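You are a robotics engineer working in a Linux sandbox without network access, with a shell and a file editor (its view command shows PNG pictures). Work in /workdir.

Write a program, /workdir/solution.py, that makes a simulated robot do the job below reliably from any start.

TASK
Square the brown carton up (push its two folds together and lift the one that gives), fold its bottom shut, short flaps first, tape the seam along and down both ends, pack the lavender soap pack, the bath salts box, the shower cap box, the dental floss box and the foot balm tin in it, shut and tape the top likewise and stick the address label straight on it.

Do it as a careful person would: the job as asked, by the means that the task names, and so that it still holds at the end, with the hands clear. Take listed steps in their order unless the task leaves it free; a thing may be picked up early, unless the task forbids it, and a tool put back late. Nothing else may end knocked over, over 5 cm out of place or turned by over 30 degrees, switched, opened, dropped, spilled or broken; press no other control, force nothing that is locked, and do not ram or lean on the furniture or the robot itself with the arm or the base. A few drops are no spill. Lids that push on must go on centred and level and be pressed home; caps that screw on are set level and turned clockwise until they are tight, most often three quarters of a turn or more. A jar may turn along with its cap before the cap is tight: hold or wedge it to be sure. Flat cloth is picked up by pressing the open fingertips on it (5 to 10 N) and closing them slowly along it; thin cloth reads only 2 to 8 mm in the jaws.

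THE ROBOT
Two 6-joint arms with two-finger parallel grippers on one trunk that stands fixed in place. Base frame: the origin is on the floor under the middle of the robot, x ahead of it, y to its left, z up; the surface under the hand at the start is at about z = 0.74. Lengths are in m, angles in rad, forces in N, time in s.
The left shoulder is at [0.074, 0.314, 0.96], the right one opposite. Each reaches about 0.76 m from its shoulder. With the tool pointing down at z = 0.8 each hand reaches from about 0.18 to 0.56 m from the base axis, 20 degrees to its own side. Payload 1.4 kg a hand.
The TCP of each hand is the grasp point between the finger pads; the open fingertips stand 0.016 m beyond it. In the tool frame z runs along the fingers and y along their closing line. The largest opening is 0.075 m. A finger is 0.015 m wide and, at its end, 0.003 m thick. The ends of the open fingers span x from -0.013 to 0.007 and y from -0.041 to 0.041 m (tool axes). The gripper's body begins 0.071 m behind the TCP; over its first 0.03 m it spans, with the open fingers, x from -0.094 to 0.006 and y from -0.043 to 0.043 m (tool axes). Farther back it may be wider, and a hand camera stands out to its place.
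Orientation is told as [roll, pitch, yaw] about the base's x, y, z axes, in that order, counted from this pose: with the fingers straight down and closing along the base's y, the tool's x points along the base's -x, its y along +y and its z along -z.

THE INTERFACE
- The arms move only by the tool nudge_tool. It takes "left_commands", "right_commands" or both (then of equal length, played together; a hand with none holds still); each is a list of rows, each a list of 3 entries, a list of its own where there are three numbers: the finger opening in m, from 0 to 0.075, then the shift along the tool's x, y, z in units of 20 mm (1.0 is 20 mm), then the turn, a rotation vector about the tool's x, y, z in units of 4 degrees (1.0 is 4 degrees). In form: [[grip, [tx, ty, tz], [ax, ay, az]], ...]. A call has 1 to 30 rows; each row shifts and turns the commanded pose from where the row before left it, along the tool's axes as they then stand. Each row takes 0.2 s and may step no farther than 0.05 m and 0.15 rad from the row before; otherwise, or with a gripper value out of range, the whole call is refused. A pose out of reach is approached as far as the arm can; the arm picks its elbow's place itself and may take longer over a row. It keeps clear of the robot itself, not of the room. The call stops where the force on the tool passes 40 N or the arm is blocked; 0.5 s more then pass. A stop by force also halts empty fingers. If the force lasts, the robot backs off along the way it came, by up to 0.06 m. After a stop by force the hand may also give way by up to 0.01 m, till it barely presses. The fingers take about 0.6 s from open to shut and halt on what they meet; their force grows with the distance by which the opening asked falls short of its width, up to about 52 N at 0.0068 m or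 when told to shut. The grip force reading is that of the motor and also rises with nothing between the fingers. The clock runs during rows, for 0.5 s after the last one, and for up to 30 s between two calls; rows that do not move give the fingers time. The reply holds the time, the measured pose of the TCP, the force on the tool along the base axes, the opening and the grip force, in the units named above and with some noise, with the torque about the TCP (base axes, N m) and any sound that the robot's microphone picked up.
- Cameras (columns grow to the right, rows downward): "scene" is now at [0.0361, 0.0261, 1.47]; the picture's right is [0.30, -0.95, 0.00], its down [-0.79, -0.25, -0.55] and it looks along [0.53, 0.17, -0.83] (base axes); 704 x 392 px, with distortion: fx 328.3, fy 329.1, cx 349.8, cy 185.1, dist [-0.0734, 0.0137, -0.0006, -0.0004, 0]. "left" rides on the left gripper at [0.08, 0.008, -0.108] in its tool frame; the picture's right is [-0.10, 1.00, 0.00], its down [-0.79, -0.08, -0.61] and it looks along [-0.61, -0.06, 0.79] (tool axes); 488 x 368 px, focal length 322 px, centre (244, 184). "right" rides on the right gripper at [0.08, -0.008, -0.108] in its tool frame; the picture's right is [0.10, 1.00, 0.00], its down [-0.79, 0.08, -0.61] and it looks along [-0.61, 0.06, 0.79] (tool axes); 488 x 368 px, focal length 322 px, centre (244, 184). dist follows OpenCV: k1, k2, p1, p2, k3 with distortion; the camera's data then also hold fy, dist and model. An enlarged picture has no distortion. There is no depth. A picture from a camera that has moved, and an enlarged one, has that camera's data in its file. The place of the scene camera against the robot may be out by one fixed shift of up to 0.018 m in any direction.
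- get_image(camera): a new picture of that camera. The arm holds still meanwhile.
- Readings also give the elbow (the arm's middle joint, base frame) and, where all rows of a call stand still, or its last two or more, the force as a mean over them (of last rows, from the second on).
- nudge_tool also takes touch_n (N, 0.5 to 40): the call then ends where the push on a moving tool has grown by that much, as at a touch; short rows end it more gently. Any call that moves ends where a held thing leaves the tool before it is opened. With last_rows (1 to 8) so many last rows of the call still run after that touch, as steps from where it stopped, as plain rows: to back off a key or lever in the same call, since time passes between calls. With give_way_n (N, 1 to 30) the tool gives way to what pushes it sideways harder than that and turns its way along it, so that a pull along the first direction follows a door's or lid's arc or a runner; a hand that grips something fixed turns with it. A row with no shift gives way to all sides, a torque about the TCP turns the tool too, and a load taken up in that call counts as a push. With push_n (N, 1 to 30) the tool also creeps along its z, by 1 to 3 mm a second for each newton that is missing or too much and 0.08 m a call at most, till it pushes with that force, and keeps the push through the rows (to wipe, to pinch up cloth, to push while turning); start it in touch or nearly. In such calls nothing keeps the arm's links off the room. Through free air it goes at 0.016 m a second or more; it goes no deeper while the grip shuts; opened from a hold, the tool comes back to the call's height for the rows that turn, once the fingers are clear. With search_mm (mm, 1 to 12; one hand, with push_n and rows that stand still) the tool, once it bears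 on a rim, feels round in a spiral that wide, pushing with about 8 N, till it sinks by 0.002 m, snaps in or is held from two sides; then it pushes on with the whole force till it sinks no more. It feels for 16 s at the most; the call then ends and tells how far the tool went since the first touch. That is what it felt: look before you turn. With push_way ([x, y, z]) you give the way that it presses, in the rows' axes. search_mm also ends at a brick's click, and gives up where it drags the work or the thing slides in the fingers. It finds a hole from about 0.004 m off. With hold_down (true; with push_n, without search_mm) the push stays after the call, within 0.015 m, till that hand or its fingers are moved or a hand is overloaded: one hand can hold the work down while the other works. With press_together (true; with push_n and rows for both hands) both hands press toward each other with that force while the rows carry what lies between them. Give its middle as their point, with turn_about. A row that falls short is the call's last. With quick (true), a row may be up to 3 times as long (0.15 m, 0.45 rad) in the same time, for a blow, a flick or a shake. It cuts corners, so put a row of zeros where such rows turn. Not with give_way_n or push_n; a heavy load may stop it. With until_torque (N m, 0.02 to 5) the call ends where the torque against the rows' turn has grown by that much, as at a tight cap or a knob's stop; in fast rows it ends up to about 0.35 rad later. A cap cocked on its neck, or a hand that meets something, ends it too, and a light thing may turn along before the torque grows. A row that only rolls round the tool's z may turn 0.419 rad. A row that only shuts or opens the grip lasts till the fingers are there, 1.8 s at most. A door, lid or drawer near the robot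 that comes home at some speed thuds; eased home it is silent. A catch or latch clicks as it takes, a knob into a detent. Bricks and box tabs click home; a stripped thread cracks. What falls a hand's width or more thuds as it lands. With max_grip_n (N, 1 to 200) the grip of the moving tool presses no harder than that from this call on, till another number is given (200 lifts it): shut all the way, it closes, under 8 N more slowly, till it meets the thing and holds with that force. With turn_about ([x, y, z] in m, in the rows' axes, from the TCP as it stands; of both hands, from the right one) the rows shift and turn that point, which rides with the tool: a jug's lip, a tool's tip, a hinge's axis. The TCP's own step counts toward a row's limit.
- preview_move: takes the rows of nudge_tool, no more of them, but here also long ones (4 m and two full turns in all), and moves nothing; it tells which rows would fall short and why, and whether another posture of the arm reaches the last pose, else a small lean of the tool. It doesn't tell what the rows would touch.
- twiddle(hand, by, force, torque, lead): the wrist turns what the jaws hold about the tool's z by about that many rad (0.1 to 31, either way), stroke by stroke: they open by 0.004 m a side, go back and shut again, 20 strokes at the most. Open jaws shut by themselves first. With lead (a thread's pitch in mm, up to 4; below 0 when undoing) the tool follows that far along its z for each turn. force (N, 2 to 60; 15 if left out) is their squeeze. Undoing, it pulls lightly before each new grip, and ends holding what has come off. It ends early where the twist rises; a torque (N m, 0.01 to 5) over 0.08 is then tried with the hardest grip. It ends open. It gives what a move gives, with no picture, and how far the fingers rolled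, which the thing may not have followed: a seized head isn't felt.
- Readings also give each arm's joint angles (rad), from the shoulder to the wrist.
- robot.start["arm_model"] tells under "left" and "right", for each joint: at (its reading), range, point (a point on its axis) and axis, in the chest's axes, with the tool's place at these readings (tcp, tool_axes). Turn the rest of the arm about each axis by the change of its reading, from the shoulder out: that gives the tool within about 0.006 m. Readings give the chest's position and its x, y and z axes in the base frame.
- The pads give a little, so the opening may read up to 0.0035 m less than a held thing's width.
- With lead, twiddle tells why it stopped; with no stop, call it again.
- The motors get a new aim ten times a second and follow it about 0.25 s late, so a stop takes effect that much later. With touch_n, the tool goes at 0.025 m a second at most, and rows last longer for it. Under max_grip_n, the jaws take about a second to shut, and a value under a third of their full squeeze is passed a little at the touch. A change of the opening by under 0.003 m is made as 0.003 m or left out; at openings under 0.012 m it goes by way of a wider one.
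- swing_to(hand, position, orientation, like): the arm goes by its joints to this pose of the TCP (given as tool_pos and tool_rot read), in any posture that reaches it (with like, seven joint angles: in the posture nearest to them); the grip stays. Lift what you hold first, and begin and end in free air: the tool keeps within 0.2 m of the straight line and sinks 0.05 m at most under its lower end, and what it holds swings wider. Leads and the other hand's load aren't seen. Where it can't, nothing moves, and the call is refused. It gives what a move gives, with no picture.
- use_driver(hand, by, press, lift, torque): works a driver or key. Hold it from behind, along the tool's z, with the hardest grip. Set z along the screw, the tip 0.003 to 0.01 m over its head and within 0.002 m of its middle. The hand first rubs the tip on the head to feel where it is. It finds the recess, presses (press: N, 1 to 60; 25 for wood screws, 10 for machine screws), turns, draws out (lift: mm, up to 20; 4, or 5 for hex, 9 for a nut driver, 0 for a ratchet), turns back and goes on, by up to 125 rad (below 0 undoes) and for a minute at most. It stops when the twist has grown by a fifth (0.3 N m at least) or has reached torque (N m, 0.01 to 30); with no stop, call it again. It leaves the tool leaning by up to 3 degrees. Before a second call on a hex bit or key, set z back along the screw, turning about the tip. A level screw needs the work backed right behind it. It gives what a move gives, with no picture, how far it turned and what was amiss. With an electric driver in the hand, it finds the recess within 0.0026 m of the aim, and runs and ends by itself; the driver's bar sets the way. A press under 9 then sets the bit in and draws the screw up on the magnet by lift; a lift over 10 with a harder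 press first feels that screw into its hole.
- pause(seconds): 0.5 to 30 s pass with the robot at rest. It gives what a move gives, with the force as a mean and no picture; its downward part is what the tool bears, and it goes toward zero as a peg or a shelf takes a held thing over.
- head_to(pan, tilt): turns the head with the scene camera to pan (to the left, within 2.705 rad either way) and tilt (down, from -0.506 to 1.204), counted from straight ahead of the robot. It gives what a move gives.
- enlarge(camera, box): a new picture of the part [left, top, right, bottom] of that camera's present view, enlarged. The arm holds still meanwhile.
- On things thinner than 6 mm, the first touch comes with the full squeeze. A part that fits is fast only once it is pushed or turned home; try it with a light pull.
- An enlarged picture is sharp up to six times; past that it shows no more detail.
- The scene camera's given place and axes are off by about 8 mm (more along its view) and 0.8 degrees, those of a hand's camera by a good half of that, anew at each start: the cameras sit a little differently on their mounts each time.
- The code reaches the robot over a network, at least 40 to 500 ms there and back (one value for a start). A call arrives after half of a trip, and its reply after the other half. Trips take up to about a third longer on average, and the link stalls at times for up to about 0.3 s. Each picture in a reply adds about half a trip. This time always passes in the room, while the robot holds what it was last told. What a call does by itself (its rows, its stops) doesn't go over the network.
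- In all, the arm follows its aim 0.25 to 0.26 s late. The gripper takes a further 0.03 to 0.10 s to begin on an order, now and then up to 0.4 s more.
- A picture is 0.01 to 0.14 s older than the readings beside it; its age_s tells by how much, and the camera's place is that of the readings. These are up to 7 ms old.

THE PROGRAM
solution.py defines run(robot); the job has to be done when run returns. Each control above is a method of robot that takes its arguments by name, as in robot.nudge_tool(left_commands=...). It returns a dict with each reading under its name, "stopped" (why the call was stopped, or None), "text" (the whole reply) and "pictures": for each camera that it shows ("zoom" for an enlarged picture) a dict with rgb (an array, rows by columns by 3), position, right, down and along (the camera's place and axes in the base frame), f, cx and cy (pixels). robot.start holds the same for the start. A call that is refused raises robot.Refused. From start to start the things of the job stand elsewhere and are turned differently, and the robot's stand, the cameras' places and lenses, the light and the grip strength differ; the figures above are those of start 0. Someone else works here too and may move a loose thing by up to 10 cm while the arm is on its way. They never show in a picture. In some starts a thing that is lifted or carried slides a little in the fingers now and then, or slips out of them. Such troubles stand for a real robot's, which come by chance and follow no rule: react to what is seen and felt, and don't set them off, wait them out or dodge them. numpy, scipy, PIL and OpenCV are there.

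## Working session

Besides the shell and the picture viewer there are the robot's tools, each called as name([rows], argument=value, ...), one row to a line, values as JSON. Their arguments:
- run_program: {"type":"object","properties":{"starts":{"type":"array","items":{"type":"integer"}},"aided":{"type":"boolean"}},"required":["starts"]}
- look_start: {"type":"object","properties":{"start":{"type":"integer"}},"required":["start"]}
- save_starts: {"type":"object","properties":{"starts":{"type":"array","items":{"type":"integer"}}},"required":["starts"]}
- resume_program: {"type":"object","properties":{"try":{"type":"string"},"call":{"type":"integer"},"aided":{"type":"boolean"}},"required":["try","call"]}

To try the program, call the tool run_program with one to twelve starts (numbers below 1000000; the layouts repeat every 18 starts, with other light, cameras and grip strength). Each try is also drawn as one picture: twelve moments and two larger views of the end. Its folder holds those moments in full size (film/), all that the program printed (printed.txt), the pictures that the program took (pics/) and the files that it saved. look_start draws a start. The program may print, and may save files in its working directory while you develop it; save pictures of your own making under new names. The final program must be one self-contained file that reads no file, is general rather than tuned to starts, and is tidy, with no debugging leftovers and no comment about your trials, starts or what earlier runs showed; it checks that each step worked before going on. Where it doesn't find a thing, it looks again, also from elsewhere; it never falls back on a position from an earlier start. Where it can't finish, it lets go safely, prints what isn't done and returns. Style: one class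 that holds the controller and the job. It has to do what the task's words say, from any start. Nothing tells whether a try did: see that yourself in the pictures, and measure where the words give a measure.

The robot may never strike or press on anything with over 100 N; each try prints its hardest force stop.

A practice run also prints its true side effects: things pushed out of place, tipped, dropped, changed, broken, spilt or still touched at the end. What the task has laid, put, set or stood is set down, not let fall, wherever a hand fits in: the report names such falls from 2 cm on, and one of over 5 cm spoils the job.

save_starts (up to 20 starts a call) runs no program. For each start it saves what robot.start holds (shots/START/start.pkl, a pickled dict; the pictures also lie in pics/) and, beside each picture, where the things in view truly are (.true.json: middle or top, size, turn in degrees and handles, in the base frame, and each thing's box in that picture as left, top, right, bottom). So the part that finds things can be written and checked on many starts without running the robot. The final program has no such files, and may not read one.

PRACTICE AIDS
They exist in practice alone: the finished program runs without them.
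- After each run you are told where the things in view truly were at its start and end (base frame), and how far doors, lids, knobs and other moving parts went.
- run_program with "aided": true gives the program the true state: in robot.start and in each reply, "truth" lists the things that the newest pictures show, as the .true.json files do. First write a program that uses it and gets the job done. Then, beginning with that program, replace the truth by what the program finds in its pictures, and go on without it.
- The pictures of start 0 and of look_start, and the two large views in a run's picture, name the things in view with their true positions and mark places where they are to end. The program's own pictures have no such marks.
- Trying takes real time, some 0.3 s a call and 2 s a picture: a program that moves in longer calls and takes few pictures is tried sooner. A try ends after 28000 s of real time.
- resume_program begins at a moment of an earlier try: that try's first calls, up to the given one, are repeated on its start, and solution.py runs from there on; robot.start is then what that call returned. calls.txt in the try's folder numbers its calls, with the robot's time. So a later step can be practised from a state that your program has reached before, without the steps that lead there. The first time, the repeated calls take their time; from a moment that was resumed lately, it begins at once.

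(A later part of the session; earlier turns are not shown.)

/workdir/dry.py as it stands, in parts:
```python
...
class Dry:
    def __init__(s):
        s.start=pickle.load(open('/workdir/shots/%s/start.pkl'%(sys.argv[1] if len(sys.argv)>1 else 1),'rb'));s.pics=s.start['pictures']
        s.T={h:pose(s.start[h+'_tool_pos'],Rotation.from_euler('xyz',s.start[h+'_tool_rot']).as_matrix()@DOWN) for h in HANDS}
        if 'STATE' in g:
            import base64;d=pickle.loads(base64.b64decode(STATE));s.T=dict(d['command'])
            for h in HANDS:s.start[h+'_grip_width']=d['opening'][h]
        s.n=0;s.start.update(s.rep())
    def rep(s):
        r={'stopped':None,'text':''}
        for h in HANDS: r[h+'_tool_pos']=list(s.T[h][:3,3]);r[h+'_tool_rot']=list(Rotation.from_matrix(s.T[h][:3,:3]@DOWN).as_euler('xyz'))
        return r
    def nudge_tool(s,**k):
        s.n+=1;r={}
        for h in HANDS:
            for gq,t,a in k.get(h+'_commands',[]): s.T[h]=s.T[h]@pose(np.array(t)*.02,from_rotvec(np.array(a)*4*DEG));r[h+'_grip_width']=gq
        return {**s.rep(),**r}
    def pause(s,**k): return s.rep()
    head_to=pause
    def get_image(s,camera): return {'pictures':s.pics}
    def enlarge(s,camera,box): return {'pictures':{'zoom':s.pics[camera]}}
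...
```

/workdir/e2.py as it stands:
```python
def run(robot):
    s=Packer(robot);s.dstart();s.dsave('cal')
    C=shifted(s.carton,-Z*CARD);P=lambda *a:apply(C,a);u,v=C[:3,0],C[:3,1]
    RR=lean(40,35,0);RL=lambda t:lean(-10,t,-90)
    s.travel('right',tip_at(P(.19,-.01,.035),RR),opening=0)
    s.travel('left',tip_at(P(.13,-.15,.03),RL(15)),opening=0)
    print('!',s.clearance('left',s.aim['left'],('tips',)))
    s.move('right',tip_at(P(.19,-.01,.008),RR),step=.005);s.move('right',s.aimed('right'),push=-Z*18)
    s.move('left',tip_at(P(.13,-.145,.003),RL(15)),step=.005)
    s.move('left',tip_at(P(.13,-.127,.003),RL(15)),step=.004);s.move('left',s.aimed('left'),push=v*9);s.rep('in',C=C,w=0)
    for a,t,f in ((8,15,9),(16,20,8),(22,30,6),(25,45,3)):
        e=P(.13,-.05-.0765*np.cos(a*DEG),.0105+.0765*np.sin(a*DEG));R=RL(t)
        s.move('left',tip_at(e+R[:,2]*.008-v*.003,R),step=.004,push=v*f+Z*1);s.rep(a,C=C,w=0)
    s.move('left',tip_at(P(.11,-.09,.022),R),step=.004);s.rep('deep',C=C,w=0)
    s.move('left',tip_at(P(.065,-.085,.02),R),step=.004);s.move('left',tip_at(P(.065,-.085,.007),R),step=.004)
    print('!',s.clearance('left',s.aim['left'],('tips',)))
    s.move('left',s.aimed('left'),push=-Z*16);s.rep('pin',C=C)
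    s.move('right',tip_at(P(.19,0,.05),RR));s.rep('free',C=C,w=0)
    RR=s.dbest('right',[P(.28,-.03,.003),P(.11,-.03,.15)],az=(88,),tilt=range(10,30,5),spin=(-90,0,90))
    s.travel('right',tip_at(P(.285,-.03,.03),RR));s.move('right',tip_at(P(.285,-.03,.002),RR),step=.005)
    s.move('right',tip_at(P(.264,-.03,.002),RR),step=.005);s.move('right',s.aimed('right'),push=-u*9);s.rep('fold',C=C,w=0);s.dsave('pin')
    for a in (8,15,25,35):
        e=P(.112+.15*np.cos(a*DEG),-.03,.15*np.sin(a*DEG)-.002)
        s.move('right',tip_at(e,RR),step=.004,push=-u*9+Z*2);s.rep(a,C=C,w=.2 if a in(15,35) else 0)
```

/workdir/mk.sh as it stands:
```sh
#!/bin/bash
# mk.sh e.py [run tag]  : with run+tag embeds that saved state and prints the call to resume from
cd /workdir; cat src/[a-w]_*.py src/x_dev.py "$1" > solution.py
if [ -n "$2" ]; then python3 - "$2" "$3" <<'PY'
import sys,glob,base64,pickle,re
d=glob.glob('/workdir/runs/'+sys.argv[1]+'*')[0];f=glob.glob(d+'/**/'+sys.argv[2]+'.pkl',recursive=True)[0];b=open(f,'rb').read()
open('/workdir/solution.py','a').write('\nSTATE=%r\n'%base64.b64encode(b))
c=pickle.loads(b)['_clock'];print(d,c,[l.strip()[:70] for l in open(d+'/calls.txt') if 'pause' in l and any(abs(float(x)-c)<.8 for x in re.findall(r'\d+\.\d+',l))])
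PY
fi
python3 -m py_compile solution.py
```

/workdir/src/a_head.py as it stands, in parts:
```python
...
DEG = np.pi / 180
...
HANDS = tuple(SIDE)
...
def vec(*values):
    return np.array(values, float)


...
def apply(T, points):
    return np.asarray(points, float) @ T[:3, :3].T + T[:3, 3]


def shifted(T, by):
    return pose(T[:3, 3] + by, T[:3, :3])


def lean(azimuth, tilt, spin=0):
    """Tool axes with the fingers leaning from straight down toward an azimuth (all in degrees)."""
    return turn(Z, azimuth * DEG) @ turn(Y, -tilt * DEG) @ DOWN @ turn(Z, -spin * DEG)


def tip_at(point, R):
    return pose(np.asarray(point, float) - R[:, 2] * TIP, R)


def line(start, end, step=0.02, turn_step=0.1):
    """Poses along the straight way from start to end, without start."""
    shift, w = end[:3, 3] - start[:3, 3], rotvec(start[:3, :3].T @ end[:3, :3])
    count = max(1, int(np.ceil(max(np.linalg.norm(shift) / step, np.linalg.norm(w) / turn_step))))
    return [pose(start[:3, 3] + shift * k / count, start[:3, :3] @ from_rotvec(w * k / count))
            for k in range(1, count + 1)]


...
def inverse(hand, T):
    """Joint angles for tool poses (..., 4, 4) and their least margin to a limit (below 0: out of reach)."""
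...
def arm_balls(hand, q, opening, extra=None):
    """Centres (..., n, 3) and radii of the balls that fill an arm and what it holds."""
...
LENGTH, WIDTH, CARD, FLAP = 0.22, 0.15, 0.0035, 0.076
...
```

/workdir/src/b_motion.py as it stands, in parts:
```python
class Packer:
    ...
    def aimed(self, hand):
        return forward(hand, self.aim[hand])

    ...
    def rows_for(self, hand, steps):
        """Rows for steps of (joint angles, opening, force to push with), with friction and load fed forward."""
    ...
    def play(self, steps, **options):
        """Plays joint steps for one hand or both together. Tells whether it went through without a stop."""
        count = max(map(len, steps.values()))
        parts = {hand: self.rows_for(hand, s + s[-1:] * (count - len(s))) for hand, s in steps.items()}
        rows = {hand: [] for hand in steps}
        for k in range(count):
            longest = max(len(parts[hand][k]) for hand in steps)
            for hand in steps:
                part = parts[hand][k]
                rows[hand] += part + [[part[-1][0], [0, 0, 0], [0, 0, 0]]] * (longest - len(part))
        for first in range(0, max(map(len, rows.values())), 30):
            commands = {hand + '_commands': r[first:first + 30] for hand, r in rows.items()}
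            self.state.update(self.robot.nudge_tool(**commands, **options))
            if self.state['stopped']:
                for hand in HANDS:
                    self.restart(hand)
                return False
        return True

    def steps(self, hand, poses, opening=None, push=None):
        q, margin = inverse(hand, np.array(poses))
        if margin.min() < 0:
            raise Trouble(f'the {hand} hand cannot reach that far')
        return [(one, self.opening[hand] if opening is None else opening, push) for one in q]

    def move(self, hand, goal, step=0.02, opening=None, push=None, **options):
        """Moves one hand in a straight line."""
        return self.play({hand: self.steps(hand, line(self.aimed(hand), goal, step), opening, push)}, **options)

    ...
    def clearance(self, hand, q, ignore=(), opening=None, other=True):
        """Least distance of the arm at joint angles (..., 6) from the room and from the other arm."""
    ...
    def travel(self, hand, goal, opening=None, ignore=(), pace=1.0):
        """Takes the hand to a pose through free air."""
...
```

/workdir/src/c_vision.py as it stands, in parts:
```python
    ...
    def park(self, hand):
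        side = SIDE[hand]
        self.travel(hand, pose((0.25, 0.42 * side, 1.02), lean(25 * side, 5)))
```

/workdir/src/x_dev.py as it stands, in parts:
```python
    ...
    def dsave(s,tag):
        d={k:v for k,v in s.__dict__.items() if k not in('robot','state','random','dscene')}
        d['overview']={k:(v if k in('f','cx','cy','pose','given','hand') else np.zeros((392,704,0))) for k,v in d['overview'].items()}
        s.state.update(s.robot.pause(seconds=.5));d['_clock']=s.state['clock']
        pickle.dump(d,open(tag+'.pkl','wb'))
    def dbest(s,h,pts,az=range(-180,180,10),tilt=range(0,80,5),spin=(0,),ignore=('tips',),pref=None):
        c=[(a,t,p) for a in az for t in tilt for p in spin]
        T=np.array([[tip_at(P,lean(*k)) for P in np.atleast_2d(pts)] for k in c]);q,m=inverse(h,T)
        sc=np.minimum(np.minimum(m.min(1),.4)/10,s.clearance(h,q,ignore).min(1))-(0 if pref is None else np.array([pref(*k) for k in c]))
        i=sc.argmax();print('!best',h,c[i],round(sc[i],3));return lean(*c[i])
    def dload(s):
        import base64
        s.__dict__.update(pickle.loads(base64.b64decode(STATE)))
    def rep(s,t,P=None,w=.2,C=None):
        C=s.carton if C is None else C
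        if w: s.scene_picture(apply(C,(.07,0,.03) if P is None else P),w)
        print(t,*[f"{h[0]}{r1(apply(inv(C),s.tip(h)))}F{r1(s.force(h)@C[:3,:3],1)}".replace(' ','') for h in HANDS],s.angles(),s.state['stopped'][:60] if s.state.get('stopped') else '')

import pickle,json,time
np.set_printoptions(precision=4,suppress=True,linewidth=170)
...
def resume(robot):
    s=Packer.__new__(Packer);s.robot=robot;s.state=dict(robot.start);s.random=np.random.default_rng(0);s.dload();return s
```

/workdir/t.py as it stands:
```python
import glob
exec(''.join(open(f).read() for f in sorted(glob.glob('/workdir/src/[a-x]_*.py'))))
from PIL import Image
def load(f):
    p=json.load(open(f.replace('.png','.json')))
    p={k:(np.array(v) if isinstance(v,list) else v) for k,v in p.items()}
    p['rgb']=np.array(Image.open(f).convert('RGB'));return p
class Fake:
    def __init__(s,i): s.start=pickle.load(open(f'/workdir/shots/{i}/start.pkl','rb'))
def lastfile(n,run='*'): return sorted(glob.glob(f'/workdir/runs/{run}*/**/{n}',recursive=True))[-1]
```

```bash
cd /workdir && sed -e "s/s=Packer(robot);s.dstart();s.dsave('cal')/s=resume(robot)/" e2.py > e.py && ./mk.sh e.py 029 cal && python3 dry.py 7
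```

```text
/workdir/runs/029_start7 61.1 ['32 61.1 s pause']
dry ok 25 calls ['! 0.0077325373146793445', '! 0.01193251095024287', '!best right (88, 10, 0) 0.04']
```

resume_program(try="029_start7", call=32, aided=true)

```text
start 7: the program ran to its end; ended at 105 s after 29 calls; force stops 0; side effects: none; picture: runs/030_start7/film.png
truly, at the start (base frame, m): brown carton middle [0.426, 0.039, 0.742], turned -92.0 degrees; lavender soap pack middle [0.353, 0.226, 0.754], turned 92.0 degrees; brown carton inside top [0.381, 0.041, 0.818], turned -92.0 degrees; bath salts box middle [0.33, 0.336, 0.759], turned 92.0 degrees; shower cap box middle [0.433, 0.288, 0.751], turned -112.0 degrees; dental floss box middle [0.385, 0.445, 0.75], turned 28.0 degrees; foot balm tin middle [0.248, 0.269, 0.752], turned 164.0 degrees; address label middle [0.635, -0.202, 0.815], turned -69.0 degrees; blue tape gun middle [0.433, -0.408, 0.769], turned -7.0 degrees; brown carton left bottom flap middle [0.342, 0.078, 0.748], turned to 0.0 degrees (shut 90.0, open 0.0); brown carton right bottom flap middle [0.333, -0.142, 0.744], turned to -0.0 degrees (shut 90.0, open 0.0); brown carton left wall middle [0.427, 0.074, 0.748], turned to 2.0 degrees (shut 90.0, open 0.0); brown carton front bottom flap middle [0.337, 0.043, 0.742], turned to 0.0 degrees (shut 90.0, open 0.0); brown carton right wall middle [0.418, -0.146, 0.744], turned to 2.0 degrees (shut 90.0, open 0.0); brown carton back bottom flap middle [0.331, -0.107, 0.751], turned to 0.0 degrees (shut 90.0, open 0.0); brown carton back wall middle [0.419, -0.111, 0.751], turned to 178.0 degrees (shut 90.0, open 0.0)
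truly, at the end (base frame, m): brown carton middle [0.424, 0.041, 0.742], turned -91.0 degrees; lavender soap pack middle [0.353, 0.226, 0.754], turned 92.0 degrees; brown carton inside top [0.38, 0.042, 0.819], turned -91.0 degrees; bath salts box middle [0.33, 0.336, 0.759], turned 92.0 degrees; shower cap box middle [0.433, 0.288, 0.751], turned -112.0 degrees; dental floss box middle [0.385, 0.445, 0.75], turned 28.0 degrees; foot balm tin middle [0.248, 0.269, 0.752], turned 164.0 degrees; address label middle [0.635, -0.202, 0.815], turned -69.0 degrees; brown carton back bottom flap middle [0.332, -0.107, 0.751], turned to 0.0 degrees (shut 90.0, open 0.0); brown carton front bottom flap middle [0.336, 0.042, 0.742], turned to -0.0 degrees (shut 90.0, open 0.0); brown carton left bottom flap middle [0.34, 0.078, 0.748], turned to 0.0 degrees (shut 90.0, open 0.0); brown carton back wall middle [0.421, -0.109, 0.751], turned to 178.0 degrees (shut 90.0, open 0.0); brown carton back top flap middle [0.51, -0.111, 0.751], turned to 0.0 degrees (shut 90.0, open 0.0); brown carton left wall middle [0.425, 0.076, 0.748], turned to 2.0 degrees (shut 90.0, open 0.0); brown carton front top flap middle [0.513, 0.039, 0.742], turned to -0.0 degrees (shut 90.0, open 0.0); label feeder middle [0.659, -0.193, 0.777], turned -69.0 degrees
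truly, parts that move: brown carton left bottom flap turns from 90 (shut) to 0 (open) degrees: 0 at the start, 0 to 0 on the way, 0 at the end; brown carton right bottom flap turns from 90 (shut) to 0 (open) degrees: -0 at the start, -0 to -0 on the way, 0 at the end; brown carton left wall turns from 90 (shut) to 0 (open) degrees: 2 at the start, 2 to 2 on the way, 2 at the end; brown carton front bottom flap turns from 90 (shut) to 0 (open) degrees: 0 at the start, 0 to 0 on the way, -0 at the end; brown carton right wall turns from 90 (shut) to 0 (open) degrees: 2 at the start, 2 to 2 on the way, 2 at the end; brown carton back bottom flap turns from 90 (shut) to 0 (open) degrees: 0 at the start, 0 to 0 on the way, 0 at the end; brown carton back wall turns from 90 (shut) to 0 (open) degrees: 178 at the start, 178 to 178 on the way, 178 at the end; brown carton back top flap turns from 90 (shut) to 0 (open) degrees: 0 at the start, 0 to 0 on the way, 0 at the end
! 0.0077325373146793445
in l[133,-152,29]F[-3,-2,1] r[189,-10,12]F[3,-1,8] C[425,40,746]y-92t2 RW=2 
8 l[133,-152,29]F[-3,-1,2] r[189,-10,12]F[1,-2,8] C[425,40,746]y-92t2 RW=2 
16 l[128,-160,26]F[4,2,-2] r[189,-10,12]F[2,-2,9] C[425,40,746]y-92t2 RW=2 
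22 l[128,-160,27]F[3,2,-1] r[189,-10,12]F[2,-1,8] C[425,40,746]y-92t2 RW=2 
25 l[128,-160,27]F[3,2,-2] r[189,-10,12]F[2,-2,8] C[425,40,746]y-92t2 RW=2 
deep l[129,-164,26]F[1,0,0] r[189,-10,12]F[2,-2,9] C[425,40,746]y-92t2 RW=2 
! 0.01193251095024287
pin l[89,-162,23]F[-3,0,2] r[189,-10,12]F[2,-3,9] C[425,40,746]y-92t2 LW=2 RW=2 
free l[89,-162,23]F[-1,0,1] r[169,41,112]F[-1,0,-3] C[424,41,742]y-91t0 LW=2 RW=2 
!best right (88, 10, 0) 0.04
fold l[89,-163,23]F[-1,0,1] r[192,35,61]F[2,-4,0] C[424,41,742]y-91t0 LW=2 RW=2 
8 l[89,-163,22]F[0,0,1] r[188,33,85]F[0,1,-3] C[424,41,742]y-91t0 LW=2 RW=2 
15 l[89,-163,22]F[-2,0,1] r[186,28,103]F[1,-1,-2] C[424,41,742]y-91t0 LW=2 RW=2 
25 l[89,-163,22]F[-1,0,0] r[179,21,128]F[0,0,-2] C[424,41,742]y-91t0 LW=2 RW=2 
35 l[89,-163,22]F[-1,0,0] r[167,15,153]F[1,0,-2] C[424,41,742]y-91t0 LW=2 RW=2
```

```bash
cd /workdir && ls runs/030_start7; tail -32 runs/030_start7/calls.txt | cut -c1-220 | head -14
```

```text
calls.txt
film
film.png
pics
pin.pkl
printed.txt
solution.py
30 53.6 s get_image
31 57.2 s nudge_tool
32 61.1 s pause
33 64.3 s nudge_tool
34 71.2 s nudge_tool
35 73.2 s nudge_tool
36 74.9 s nudge_tool
37 75.9 s nudge_tool
38 76.8 s nudge_tool
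39 77.6 s nudge_tool
40 78.4 s nudge_tool
41 79.2 s nudge_tool
42 80.3 s nudge_tool
43 81.1 s nudge_tool
```

```bash
cd /workdir && cat > e.py <<'E'
def run(robot):
    s=resume(robot);out=[];rg=np.random.default_rng(1)
    for k,(RR,op) in enumerate(((lean(40,35,0),0),(lean(60,10,-70),0),(lean(60,55,0),.075))):
        Pr=vec(.42,-.08,.9);s.travel('right',tip_at(Pr,RR),opening=op)
        for j in range(3):
            RL=lean(rg.uniform(-80,0),rg.uniform(0,50),rg.uniform(-80,40))
            try: s.travel('left',tip_at(Pr+vec(-.03,.25,0),RL),opening=op)
            except Trouble: continue
            for i in range(7):
                d=vec(rg.uniform(-.12,.12),-.25,rg.uniform(-.06,.08));T0=s.command['left']
                row=[op,(T0[:3,:3].T@d/30/.02).tolist(),[0,0,0]]
                r=robot.preview_move(left_commands=[row]*30)
                out.append(dict(T0=T0,d=d,op=op,right=s.command['right'],text=r['text']))
                if len(out) in(1,2): print(r['text'][:600])
            s.park('left')
    pickle.dump(out,open('prev.pkl','wb'))
E
sed -i 's/    head_to=pause/    head_to=preview_move=pause/' dry.py; ./mk.sh e.py 029 cal && python3 dry.py 7
```

```text
/workdir/runs/029_start7 61.1 ['32 61.1 s pause']
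dry ok 19 calls []
```

resume_program(try="029_start7", call=32)

```text
start 7: the program ran to its end; ended at 141 s after 75 calls; force stops 0; side effects: none; picture: runs/031_start7/film.png
truly, at the start (base frame, m): brown carton middle [0.426, 0.039, 0.742], turned -92.0 degrees; lavender soap pack middle [0.353, 0.226, 0.754], turned 92.0 degrees; brown carton inside top [0.381, 0.041, 0.818], turned -92.0 degrees; bath salts box middle [0.33, 0.336, 0.759], turned 92.0 degrees; shower cap box middle [0.433, 0.288, 0.751], turned -112.0 degrees; dental floss box middle [0.385, 0.445, 0.75], turned 28.0 degrees; foot balm tin middle [0.248, 0.269, 0.752], turned 164.0 degrees; address label middle [0.635, -0.202, 0.815], turned -69.0 degrees; blue tape gun middle [0.433, -0.408, 0.769], turned -7.0 degrees; brown carton left bottom flap middle [0.342, 0.078, 0.748], turned to 0.0 degrees (shut 90.0, open 0.0); brown carton right bottom flap middle [0.333, -0.142, 0.744], turned to -0.0 degrees (shut 90.0, open 0.0); brown carton left wall middle [0.427, 0.074, 0.748], turned to 2.0 degrees (shut 90.0, open 0.0); brown carton front bottom flap middle [0.337, 0.043, 0.742], turned to 0.0 degrees (shut 90.0, open 0.0); brown carton right wall middle [0.418, -0.146, 0.744], turned to 2.0 degrees (shut 90.0, open 0.0); brown carton back bottom flap middle [0.331, -0.107, 0.751], turned to 0.0 degrees (shut 90.0, open 0.0); brown carton back wall middle [0.419, -0.111, 0.751], turned to 178.0 degrees (shut 90.0, open 0.0)
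truly, at the end (base frame, m): brown carton middle [0.426, 0.039, 0.742], turned -92.0 degrees; lavender soap pack middle [0.353, 0.226, 0.754], turned 92.0 degrees; brown carton inside top [0.381, 0.041, 0.818], turned -92.0 degrees; bath salts box middle [0.33, 0.336, 0.759], turned 92.0 degrees; shower cap box middle [0.433, 0.288, 0.751], turned -112.0 degrees; dental floss box middle [0.385, 0.445, 0.75], turned 28.0 degrees; foot balm tin middle [0.248, 0.269, 0.752], turned 164.0 degrees; address label middle [0.635, -0.202, 0.815], turned -69.0 degrees; brown carton back wall middle [0.419, -0.111, 0.751], turned to 178.0 degrees (shut 90.0, open 0.0); brown carton back bottom flap middle [0.331, -0.107, 0.751], turned to 0.0 degrees (shut 90.0, open 0.0); brown carton back top flap middle [0.508, -0.114, 0.751], turned to 0.0 degrees (shut 90.0, open 0.0); brown carton front bottom flap middle [0.337, 0.043, 0.742], turned to 0.0 degrees (shut 90.0, open 0.0); brown carton front top flap middle [0.514, 0.035, 0.742], turned to 0.0 degrees (shut 90.0, open 0.0); brown carton left wall middle [0.427, 0.074, 0.748], turned to 2.0 degrees (shut 90.0, open 0.0); brown carton left bottom flap middle [0.342, 0.078, 0.748], turned to 0.0 degrees (shut 90.0, open 0.0); brown carton left top flap middle [0.512, 0.071, 0.748], turned to 0.0 degrees (shut 90.0, open 0.0)
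truly, parts that move: brown carton left bottom flap turns from 90 (shut) to 0 (open) degrees: 0 at the start, 0 to 0 on the way, 0 at the end; brown carton right bottom flap turns from 90 (shut) to 0 (open) degrees: -0 at the start, -0 to -0 on the way, -0 at the end; brown carton left wall turns from 90 (shut) to 0 (open) degrees: 2 at the start, 2 to 2 on the way, 2 at the end; brown carton front bottom flap turns from 90 (shut) to 0 (open) degrees: 0 at the start, 0 to 0 on the way, 0 at the end; brown carton right wall turns from 90 (shut) to 0 (open) degrees: 2 at the start, 2 to 2 on the way, 2 at the end; brown carton back bottom flap turns from 90 (shut) to 0 (open) degrees: 0 at the start, 0 to 0 on the way, 0 at the end; brown carton back wall turns from 90 (shut) to 0 (open) degrees: 178 at the start, 178 to 178 on the way, 178 at the end; brown carton back top flap turns from 90 (shut) to 0 (open) degrees: 0 at the start, 0 to 0 on the way, 0 at the end
left hand would fall short: row 27, 28, 29, 30 (row 27: the arm would meet the other arm; short by 0.01 m and 0.0 rad; no clear posture reaches the last pose from here; it does with the tool turned by [-0.192, 0.0, -0.175] rad about the base axes)
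every row is in reach
```

```bash
cd /workdir && cat > an.py <<'E'
from t import *
import re
D=pickle.load(open(lastfile('prev.pkl'),'rb'))
for o in D:
    m=re.search(r'row (\d+): ([^;]*)',o['text']);k=int(m.group(1)) if m else 31
    qr=inverse('right',o['right'])[0];cr,rr=arm_balls('right',qr,o['op'])
    def g(k):
        q=inverse('left',shifted(o['T0'],o['d']*k/30))[0];c,r=arm_balls('left',q,o['op'])
        G=np.linalg.norm(c[:,None]-cr,axis=-1)-r[:,None]-rr;i,j=np.unravel_index(G.argmin(),G.shape);return round(G.min()*1e3),int(i),int(j)
    if m: print('X',k,m.group(2)[14:],g(k-1),g(k),end=' | ')
    else: print('ok',min(g(k) for k in range(31)),end=' | ')
E
python3 an.py
```

```text
X 27 meet the other arm (-23, 16, 23) (-28, 15, 25) | ok (-13, 38, 21) | ok (3, 32, 21) | ok (58, 40, 17) | ok (-15, 23, 21) | X 28 meet the other arm (-23, 27, 15) (-25, 15, 23) | ok (7, 23, 21) | X 16 meet the other arm (-4, 16, 27) (-11, 16, 27) | X 15 meet the other arm (1, 10, 10) (-7, 10, 10) | X 21 meet the other arm (-26, 24, 27) (-22, 26, 16) | X 16 meet the other arm (-8, 10, 10) (-16, 10, 10) | X 19 meet the other arm (-15, 10, 11) (-21, 10, 11) | X 16 meet the other arm (-4, 10, 10) (-11, 10, 10) | X 15 meet the other arm (-7, 27, 27) (-15, 27, 27) | X 28 meet the other arm (-3, 29, 21) (-7, 29, 21) | ok (52, 39, 17) | X 25 meet the other arm (-29, 27, 15) (-37, 27, 15) | ok (17, 40, 21) | X 28 meet the other arm (-6, 33, 21) (-9, 33, 21) | X 26 meet the other arm (-19, 27, 21) (-14, 25, 28) | X 26 meet the other arm (-32, 31, 15) (-35, 31, 15) | X 24 meet the other arm (-4, 10, 19) (-10, 10, 19) | X 20  end (1 is at the shoulder) (-4, 10, 11) (-9, 10, 11) | X 18 meet the other arm (2, 10, 10) (-6, 10, 10) | X 23 meet the other arm (-2, 10, 14) (-8, 10, 19) | X 20 meet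 the other arm (-7, 10, 11) (-16, 10, 11) | X 19 meet the other arm (-8, 10, 10) (-17, 10, 10) | X 23 meet the other arm (-1, 20, 17) (-9, 20, 17) | ok (-28, 44, 17) | ok (-27, 23, 17) | ok (22, 10, 2) | X 24 meet the other arm (-15, 47, 21) (-16, 47, 21) | X 25 meet the other arm (-20, 34, 21) (-20, 16, 19) | ok (-2, 31, 17) | ok (5, 31, 17) | X 30 meet the other arm (-22, 27, 25) (-23, 27, 25) | X 30 meet the other arm (-12, 31, 29) (-11, 31, 28) | X 24 meet the other arm (-17, 43, 32) (-18, 24, 33) | ok (-25, 16, 44) | X 27 take that pose from this posture (-17, 44, 26) (-15, 44, 26) | X 28 meet the other arm (-12, 44, 15) (-16, 44, 14) | X 28  end (1 is at the shoulder) (-23, 43, 16) (-27, 43, 16) | ok (-16, 16, 43) | ok (-10, 30, 28) | ok (-13, 39, 29) | X 26 meet the other arm (-19, 16, 34) (-18, 16, 29) | ok (-23, 30, 30) | ok (-37, 15, 27) | X 30 meet the other arm (-11, 50, 29) (-12, 49, 29) | X 23 meet the other arm (-18, 26, 29) (-18, 16, 30) | X 27 meet the other arm (-24, 27, 30) (-18, 27, 30) | X 27 meet the other arm (-20, 16, 25) (-21, 16, 25) | X 27 take that pose from this posture (-16, 43, 16) (-15, 46, 25) | X 26 take that pose from this posture (-22, 44, 26) (-20, 44, 26) | X 27 take that pose from this posture (-17, 26, 26) (-17, 26, 26) | X 24 take that pose from this posture (-16, 44, 44) (-18, 44, 44) | 
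```

```bash
cd /workdir
python3 - <<'E'
f='/workdir/src/b_motion.py';s=open(f).read()
s=s.replace("""        parts = {hand: self.rows_for(hand, s + s[-1:] * (count - len(s))) for hand, s in steps.items()}
""","""        parts = {hand: self.rows_for(hand, s + s[-1:] * (count - len(s))) for hand, s in steps.items()}
        self.dcheck()
""")
open(f,'w').write(s)
f='/workdir/src/x_dev.py';s=open(f).read()
s=s.replace("    def dload(s):","""    def dcheck(s):
        (c,r),(d,t)=[arm_balls(h,inverse(h,s.command[h])[0],s.opening[h]) for h in HANDS]
        g=(np.linalg.norm(c[:,None]-d,axis=-1)-r[:,None]-t).min()
        m=min(inverse(h,s.command[h])[1] for h in HANDS)
        if g<.012 or m<.012: print('!cmdgap',round(g,3),round(m,3),sys._getframe(3).f_lineno)
    def dload(s):""").replace("import pickle,json,time","import pickle,json,time,sys")
open(f,'w').write(s)
E
cat > e.py <<'E'
def run(robot):
    s=resume(robot)
    C=shifted(s.carton,-Z*CARD);P=lambda *a:apply(C,a);u,v=C[:3,0],C[:3,1]
    RR=lean(65,45,0);RL=lambda t:lean(-20,t,-90)
    s.travel('right',tip_at(P(.2,.02,.035),RR),opening=0)
    s.travel('left',tip_at(P(.13,-.15,.03),RL(15)),opening=0)
    print('!',s.clearance('left',s.aim['left'],('tips',)),s.clearance('right',s.aim['right'],('tips','table')))
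    s.move('right',tip_at(P(.2,.02,.007),RR),step=.005);s.move('right',s.aimed('right'),push=-Z*16)
    s.move('left',tip_at(P(.13,-.145,.003),RL(15)),step=.005)
    s.move('left',tip_at(P(.13,-.127,.003),RL(15)),step=.004);s.move('left',s.aimed('left'),push=v*9);s.rep('in',C=C,w=0)
    for a,t,f in ((8,15,9),(16,20,8),(22,30,6),(25,45,3)):
        e=P(.13,-.05-.0765*np.cos(a*DEG),.0105+.0765*np.sin(a*DEG));R=RL(t)
        s.move('left',tip_at(e+R[:,2]*.008-v*.003,R),step=.004,push=v*f+Z*1);s.rep(a,C=C,w=0)
    s.move('left',tip_at(P(.11,-.09,.022),R),step=.004);s.rep('deep',C=C,w=0)
    s.move('left',tip_at(P(.065,-.085,.02),R),step=.004);s.move('left',tip_at(P(.065,-.085,.007),R),step=.004)
    s.move('left',s.aimed('left'),push=-Z*16);s.rep('pin',C=C)
    s.move('right',tip_at(P(.2,.02,.05),RR));s.rep('free',C=C,w=0)
    RR=s.dbest('right',[P(.28,-.03,.003),P(.11,-.03,.15)],az=(88,),tilt=range(15,30,5),spin=(-90,0,90))
    s.travel('right',tip_at(P(.285,-.03,.03),RR));s.move('right',tip_at(P(.285,-.03,.002),RR),step=.005)
    s.move('right',tip_at(P(.264,-.03,.002),RR),step=.005);s.move('right',s.aimed('right'),push=-u*9);s.rep('fold',C=C,w=0);s.dsave('pin')
    for a in (8,15,25,35):
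        e=P(.112+.15*np.cos(a*DEG),-.03,.15*np.sin(a*DEG)-.002)
        s.move('right',tip_at(e,RR),step=.004,push=-u*9+Z*2);s.rep(a,C=C,w=.2 if a in(15,35) else 0)
E
./mk.sh e.py 029 cal && python3 dry.py 7
```

```text
/workdir/runs/029_start7 61.1 ['32 61.1 s pause']
dry ok 24 calls ['! 0.025704175974845624 0.06821982534830591', '!best right (88, 15, 0) 0.04']
```

resume_program(try="029_start7", call=32, aided=true)

```text
start 7: the program ran to its end; ended at 106 s after 28 calls; force stops 0; side effects: pc carton back bottom is still touched; picture: runs/032_start7/film.png
truly, at the start (base frame, m): brown carton middle [0.426, 0.039, 0.742], turned -92.0 degrees; lavender soap pack middle [0.353, 0.226, 0.754], turned 92.0 degrees; brown carton inside top [0.381, 0.041, 0.818], turned -92.0 degrees; bath salts box middle [0.33, 0.336, 0.759], turned 92.0 degrees; shower cap box middle [0.433, 0.288, 0.751], turned -112.0 degrees; dental floss box middle [0.385, 0.445, 0.75], turned 28.0 degrees; foot balm tin middle [0.248, 0.269, 0.752], turned 164.0 degrees; address label middle [0.635, -0.202, 0.815], turned -69.0 degrees; blue tape gun middle [0.433, -0.408, 0.769], turned -7.0 degrees; brown carton left bottom flap middle [0.342, 0.078, 0.748], turned to 0.0 degrees (shut 90.0, open 0.0); brown carton right bottom flap middle [0.333, -0.142, 0.744], turned to -0.0 degrees (shut 90.0, open 0.0); brown carton left wall middle [0.427, 0.074, 0.748], turned to 2.0 degrees (shut 90.0, open 0.0); brown carton front bottom flap middle [0.337, 0.043, 0.742], turned to 0.0 degrees (shut 90.0, open 0.0); brown carton right wall middle [0.418, -0.146, 0.744], turned to 2.0 degrees (shut 90.0, open 0.0); brown carton back bottom flap middle [0.331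, -0.107, 0.751], turned to 0.0 degrees (shut 90.0, open 0.0); brown carton back wall middle [0.419, -0.111, 0.751], turned to 178.0 degrees (shut 90.0, open 0.0)
truly, at the end (base frame, m): brown carton middle [0.447, 0.057, 0.742], turned -93.0 degrees; lavender soap pack middle [0.353, 0.226, 0.754], turned 92.0 degrees; brown carton inside top [0.402, 0.059, 0.818], turned -93.0 degrees; bath salts box middle [0.33, 0.336, 0.759], turned 92.0 degrees; shower cap box middle [0.433, 0.288, 0.751], turned -112.0 degrees; dental floss box middle [0.385, 0.445, 0.75], turned 28.0 degrees; foot balm tin middle [0.248, 0.269, 0.752], turned 164.0 degrees; address label middle [0.635, -0.202, 0.815], turned -69.0 degrees; brown carton front bottom flap middle [0.358, 0.061, 0.742], turned to 0.4 degrees (shut 90.0, open 0.0); brown carton back bottom flap middle [0.35, -0.088, 0.751], turned to 0.5 degrees (shut 90.0, open 0.0); brown carton left bottom flap middle [0.364, 0.096, 0.748], turned to -0.1 degrees (shut 90.0, open 0.0); brown carton back wall middle [0.439, -0.093, 0.751], turned to 178.0 degrees (shut 90.0, open 0.0); brown carton left wall middle [0.449, 0.092, 0.748], turned to 2.0 degrees (shut 90.0, open 0.0); brown carton back top flap middle [0.528, -0.098, 0.751], turned to 0.0 degrees (shut 90.0, open 0.0); brown carton front top flap middle [0.536, 0.052, 0.742], turned to 0.0 degrees (shut 90.0, open 0.0); brown carton left top flap middle [0.534, 0.087, 0.748], turned to 0.0 degrees (shut 90.0, open 0.0)
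truly, parts that move: brown carton left bottom flap turns from 90 (shut) to 0 (open) degrees: 0 at the start, -0.1 to 0 on the way, -0.1 at the end; brown carton right bottom flap turns from 90 (shut) to 0 (open) degrees: -0 at the start, -0.1 to -0 on the way, -0.1 at the end; brown carton left wall turns from 90 (shut) to 0 (open) degrees: 2 at the start, 2 to 2 on the way, 2 at the end; brown carton front bottom flap turns from 90 (shut) to 0 (open) degrees: 0 at the start, 0 to 0.4 on the way, 0.4 at the end; brown carton right wall turns from 90 (shut) to 0 (open) degrees: 2 at the start, 2 to 2 on the way, 2 at the end; brown carton back bottom flap turns from 90 (shut) to 0 (open) degrees: 0 at the start, -0.3 to 0.6 on the way, 0.5 at the end; brown carton back wall turns from 90 (shut) to 0 (open) degrees: 178 at the start, 178 to 178 on the way, 178 at the end; brown carton right top flap turns from 90 (shut) to 0 (open) degrees: -0 at the start, -0 to -0 on the way, 0 at the end
! 0.025704175974845624 0.06821982534830591
in l[120,-75,24]F[-2,-1,0] r[200,25,8]F[1,0,17] C[450,41,746]y-97t2 RW=2 
8 l[129,-68,40]F[4,3,-2] r[200,25,8]F[1,0,19] C[450,41,746]y-97t2 RW=2 
16 l[125,-73,51]F[4,2,-1] r[200,25,8]F[1,-1,19] C[450,41,746]y-97t2 RW=2 
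22 l[125,-83,55]F[4,2,-1] r[200,25,8]F[1,0,19] C[450,41,746]y-97t2 RW=2 
25 l[125,-97,54]F[1,0,1] r[200,25,8]F[2,0,19] C[450,41,746]y-97t2 RW=2 
deep l[102,-81,29]F[0,-1,2] r[200,25,8]F[1,-1,19] C[450,41,746]y-97t2 RW=2 
pin l[59,-80,11]F[1,0,11] r[200,25,8]F[1,1,18] C[450,41,746]y-97t2 RW=2 
free l[58,-80,9]F[-1,0,10] r[198,20,50]F[0,2,-3] BBF=0.5 C[450,41,742]y-97t0 RW=2 
!best right (88, 15, 0) 0.04
fold l[52,-79,9]F[-1,-1,11] r[250,-22,3]F[6,0,2] BBF=0.6 C[449,52,742]y-94t0 LW=2 RW=2 
8 l[50,-79,9]F[0,-1,12] r[218,-17,28]F[0,0,-3] BBF=0.5 C[447,57,742]y-93t0 LW=2 RW=2 
15 l[50,-79,9]F[0,-1,12] r[213,-18,47]F[1,1,-2] BBF=0.5 C[447,57,742]y-93t0 LW=2 RW=2 
25 l[50,-79,9]F[0,-1,11] r[202,-18,72]F[1,1,-2] BBF=0.5 C[447,57,742]y-93t0 LW=2 RW=2 
35 l[50,-79,9]F[-1,-1,11] r[187,-18,96]F[1,1,-2] BBF=0.5 C[447,57,742]y-93t0 LW=2 RW=2
```

```bash
cd /workdir
cat > e.py <<'E'
def run(robot):
    s=resume(robot);s.opening={h:0 for h in HANDS}
    C=shifted(s.carton,-Z*CARD);P=lambda *a:apply(C,a);u,v=C[:3,0],C[:3,1]
    RL=lean(-60,45,0);RR=lambda t:lean(10,t,-85)
    s.travel('left',tip_at(P(-.0,.0,.035),RL),opening=0)
    s.travel('right',tip_at(P(.15,-.15,.03),RR(0)),opening=0)
    s.move('left',tip_at(P(0,.0,.011),RL),step=.005);s.move('left',s.aimed('left'),push=-Z*18)
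    s.move('right',tip_at(P(.15,-.15,.003),RR(0)),step=.005);s.rep('hover',C=C,w=0)
    s.move('right',tip_at(P(.15,-.129,.003),RR(0)),step=.004);s.move('right',s.aimed('right'),push=v*8);s.rep('in',C=C,w=0)
    for a,t,f in ((8,0,7),(16,5,7),(24,15,7),(28,35,4),(28,48,0)):
        e=P(.15,-.05-.0765*np.cos(a*DEG),.0105+.0765*np.sin(a*DEG));R=RR(t)
        s.move('right',tip_at(e+R[:,2]*.008-v*.003,R),step=.004,push=v*f+Z*f*.3);s.rep((a,t),C=C,w=0)
    s.move('right',tip_at(P(.15,-.085,.025),R),step=.004);s.rep('deep',C=C,w=0)
    s.move('right',tip_at(P(.15,-.085,.007),R),step=.004);s.rep('down',C=C,w=0)
    s.move('right',s.aimed('right'),push=-Z*20);s.rep('pin',C=C,w=0)
    s.move('left',tip_at(P(0,0,.06),RL));s.rep('free',C=C)
    RL=s.dbest('left',[P(-.13,-.03,.003),P(-.07,-.03,.11)],az=(-85,-75),tilt=(35,40,45),spin=(-90,90))
    s.travel('left',tip_at(P(-.135,-.03,.03),RL));s.move('left',tip_at(P(-.135,-.03,.003),RL),step=.005)
    s.move('left',tip_at(P(-.103,-.03,.003),RL),step=.005);s.rep('fold',C=C,w=0);s.dsave('pin')
    for a in (4,8,14,20,8):
        e=P(.11-.21*np.cos(a*DEG),-.03,.21*np.sin(a*DEG))
        s.move('left',tip_at(e,RL),step=.004,push=u*2+Z*1);s.rep(a,C=C,w=.2 if a in(20,) else 0)
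E
./mk.sh e.py 021 cal && python3 dry.py 1
```

```text
/workdir/runs/021_start1 73.5 ['33 73.5 s pause']
[-98,-93,-119]F[-1,0,0] r[149,-119,38]F[-1,0,0]  
deep l[-98,-93,-119]F[-1,0,0] r[150,-82,24]F[-1,0,0]  
down l[-98,-93,-119]F[-1,0,0] r[150,-82,6]F[-1,0,0]  
pin l[-98,-93,-119]F[-1,0,0] r[141,-194,-75]F[-1,0,0]  
free l[5,-2,69]F[-1,0,0] r[141,-194,-75]F[-1,0,0]  
!best left (-75, 45, -90) -0.014

 "/workdir/solution.py", line 722, in run
    s.travel('left',tip_at(P(-.135,-.03,.03),RL));s.move('left',tip_at(P(-.135,-.03,.003),RL),step=.005)
    ~~~~~~~~^^^^^^^^^^^^^^^^^^^^^^^^^^^^^^^^^^^^^ "/workdir/solution.py", line 488, in travel
    raise Trouble(f'the {hand} hand cannot reach that far')
<run_path>.Trouble: the left hand cannot reach that far
```

```bash
cd /workdir && sed -i "s/az=(-85,-75),tilt=(35,40,45),spin=(-90,90))/az=(-85,-75,-65),tilt=(25,30,35,40,45),spin=(-90,-45,0,90))/" e.py && ./mk.sh e.py 021 cal && python3 dry.py 1 | tail -5 | cut -c1-200
```

```text
/workdir/runs/021_start1 73.5 ['33 73.5 s pause']
dry ok 24 calls ['!best left (-65, 25, -45) 0.037']
```

```bash
cd /workdir && python3 - <<'E'
s=open('e.py').read()
i=s.index("    s.move('left',tip_at(P(-.103")
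s=s[:i]+"""    s.move('left',tip_at(P(-.111,-.03,.003),RL),step=.005);s.rep('fold',C=C,w=0);s.dsave('pin')
    for a in (2,6,12,20,8):
        e=P(.11-.221*np.cos(a*DEG),-.03,.22*np.sin(a*DEG)-.005)
        s.play({'left':s.steps('left',line(s.aimed('left'),tip_at(e,RL),.004),push=u*8+Z*1),'right':s.steps('right',[s.aimed('right')],push=-Z*20-u*3)});s.rep(a,C=C,w=.2 if a in(20,) else 0)
"""
open('e.py','w').write(s)
E
./mk.sh e.py 021 cal && python3 dry.py 1 | tail -5 | cut -c1-200
```

```text
/workdir/runs/021_start1 73.5 ['33 73.5 s pause']
dry ok 24 calls ['!best left (-65, 25, -45) 0.037']
```

resume_program(try="021_start1", call=33, aided=true)

```text
start 1: the program ran to its end; ended at 128 s after 27 calls; force stops 0; side effects: pc carton back bottom is still touched; picture: runs/033_start1/film.png
truly, at the start (base frame, m): brown carton middle [0.517, -0.131, 0.742], turned -85.0 degrees; lavender soap pack middle [0.289, 0.158, 0.754], turned -56.0 degrees; brown carton inside top [0.473, -0.135, 0.818], turned -85.0 degrees; bath salts box middle [0.363, 0.059, 0.759], turned -101.0 degrees; shower cap box middle [0.474, 0.295, 0.751], turned 76.0 degrees; dental floss box middle [0.406, 0.175, 0.75], turned 119.0 degrees; foot balm tin middle [0.486, 0.14, 0.752], turned 167.0 degrees; address label middle [0.692, -0.28, 0.815], turned -90.0 degrees; brown carton left bottom flap middle [0.429, -0.103, 0.748], turned to 0.0 degrees (shut 90.0, open 0.0); brown carton right bottom flap middle [0.448, -0.323, 0.744], turned to -0.0 degrees (shut 90.0, open 0.0); brown carton front bottom flap middle [0.428, -0.139, 0.742], turned to 0.0 degrees (shut 90.0, open 0.0); brown carton back bottom flap middle [0.441, -0.288, 0.751], turned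 to 0.0 degrees (shut 90.0, open 0.0); brown carton left wall middle [0.514, -0.096, 0.748], turned to 2.0 degrees (shut 90.0, open 0.0); blue tape gun middle [0.556, -0.496, 0.769], turned 14.0 degrees; brown carton left top flap middle [0.599, -0.089, 0.748], turned to 0.0 degrees (shut 90.0, open 0.0); brown carton back wall middle [0.53, -0.281, 0.751], turned to 178.0 degrees (shut 90.0, open 0.0)
truly, at the end (base frame, m): brown carton middle [0.519, -0.131, 0.746], turned -84.0 degrees; lavender soap pack middle [0.289, 0.158, 0.754], turned -56.0 degrees; brown carton inside top [0.474, -0.138, 0.822], turned -84.0 degrees; bath salts box middle [0.363, 0.059, 0.759], turned -101.0 degrees; shower cap box middle [0.474, 0.295, 0.751], turned 76.0 degrees; dental floss box middle [0.406, 0.175, 0.75], turned 119.0 degrees; foot balm tin middle [0.486, 0.14, 0.752], turned 167.0 degrees; address label middle [0.692, -0.28, 0.815], turned -90.0 degrees; brown carton back bottom flap middle [0.446, -0.289, 0.749], turned to -0.2 degrees (shut 90.0, open 0.0); brown carton right bottom flap middle [0.453, -0.324, 0.742], turned to 0.6 degrees (shut 90.0, open 0.0); brown carton left wall middle [0.516, -0.097, 0.754], turned to 2.0 degrees (shut 90.0, open 0.0); brown carton left bottom flap middle [0.431, -0.105, 0.753], turned to -0.2 degrees (shut 90.0, open 0.0); brown carton back wall middle [0.534, -0.281, 0.75], turned to 178.0 degrees (shut 90.0, open 0.0); brown carton front bottom flap middle [0.431, -0.14, 0.746], turned to 0.6 degrees (shut 90.0, open 0.0); brown carton left top flap middle [0.6, -0.088, 0.755], turned to 0.0 degrees (shut 90.0, open 0.0); brown carton front top flap middle [0.608, -0.122, 0.747], turned to 0.0 degrees (shut 90.0,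 open 0.0)
truly, parts that move: brown carton left bottom flap turns from 90 (shut) to 0 (open) degrees: 0 at the start, -0.2 to 0 on the way, -0.2 at the end; brown carton right bottom flap turns from 90 (shut) to 0 (open) degrees: -0 at the start, -0.1 to 0.6 on the way, 0.6 at the end; brown carton front bottom flap turns from 90 (shut) to 0 (open) degrees: 0 at the start, 0 to 0.6 on the way, 0.6 at the end; brown carton back bottom flap turns from 90 (shut) to 0 (open) degrees: 0 at the start, -22.2 to 0.6 on the way, -0.2 at the end; brown carton left wall turns from 90 (shut) to 0 (open) degrees: 2 at the start, 2 to 2 on the way, 2 at the end; brown carton left top flap turns from 90 (shut) to 0 (open) degrees: 0 at the start, 0 to 0 on the way, 0 at the end; brown carton back wall turns from 90 (shut) to 0 (open) degrees: 178 at the start, 178 to 178 on the way, 178 at the end; brown carton front top flap turns from 90 (shut) to 0 (open) degrees: 0 at the start, 0 to 0 on the way, 0 at the end
hover l[-4,-5,4]F[-3,-1,20] r[150,-151,3]F[-1,0,2] LW=2 
in l[-4,-3,4]F[-2,0,19] r[151,-124,4]F[0,-11,1] BBF=0.5 LW=2 
(8, 0) l[-4,-3,4]F[-2,-1,19] r[151,-123,12]F[1,-8,-5] BBF=-5.2 LW=2 
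(16, 5) l[-4,-3,4]F[-2,0,21] r[151,-121,21]F[0,-2,-6] BBF=-12.6 LW=2 
(24, 15) l[-4,-4,4]F[-2,-1,20] r[151,-116,34]F[0,-2,-6] BBF=-22.2 LW=2 
(28, 35) l[-4,-4,4]F[-3,-1,19] r[155,-84,65]F[0,3,1] BBF=-5.4 LW=2 
(28, 48) l[-4,-4,4]F[-2,0,20] r[150,-115,38]F[0,0,1] BBF=-5.4 LW=2 
deep l[-4,-4,4]F[-2,-1,20] r[149,-84,25]F[1,-2,4] BBF=-5.4 LW=2 
down l[-4,-4,4]F[-2,-2,20] r[151,-78,14]F[0,-2,4] BBF=-3.3 LW=2 
pin l[-4,-3,4]F[-2,-1,20] r[151,-87,5]F[0,-2,21] BBF=0.6 LW=2 
free l[-1,-2,55]F[0,0,-2] r[151,-87,3]F[1,-1,19] C[519,-131,746]y-84t2 LW=2 
!best left (-65, 25, -45) 0.037
fold l[-115,-31,3]F[-4,-3,1] r[151,-87,3]F[1,-2,20] C[519,-131,746]y-84t2 LW=2 
2 l[-111,-32,4]F[-8,0,2] r[150,-87,3]F[2,-2,20] C[519,-131,746]y-84t2 LW=2 
6 l[-110,-30,9]F[-7,1,-6] r[150,-87,3]F[4,-3,21] C[519,-131,746]y-84t2 LW=2 RBF=0.5 
12 l[-49,-30,68]F[1,1,-2] r[150,-87,3]F[3,-2,20] C[519,-131,746]y-84t2 FBF=0.6 LW=2 RBF=0.6 
20 l[-39,-29,99]F[2,2,-2] r[150,-87,3]F[3,-2,20] C[519,-131,746]y-84t2 FBF=0.6 LW=2 RBF=0.6 
8 l[-46,-26,65]F[1,0,2] r[150,-87,3]F[2,-3,21] C[519,-131,746]y-84t2 FBF=0.6 LW=2 RBF=0.6
```

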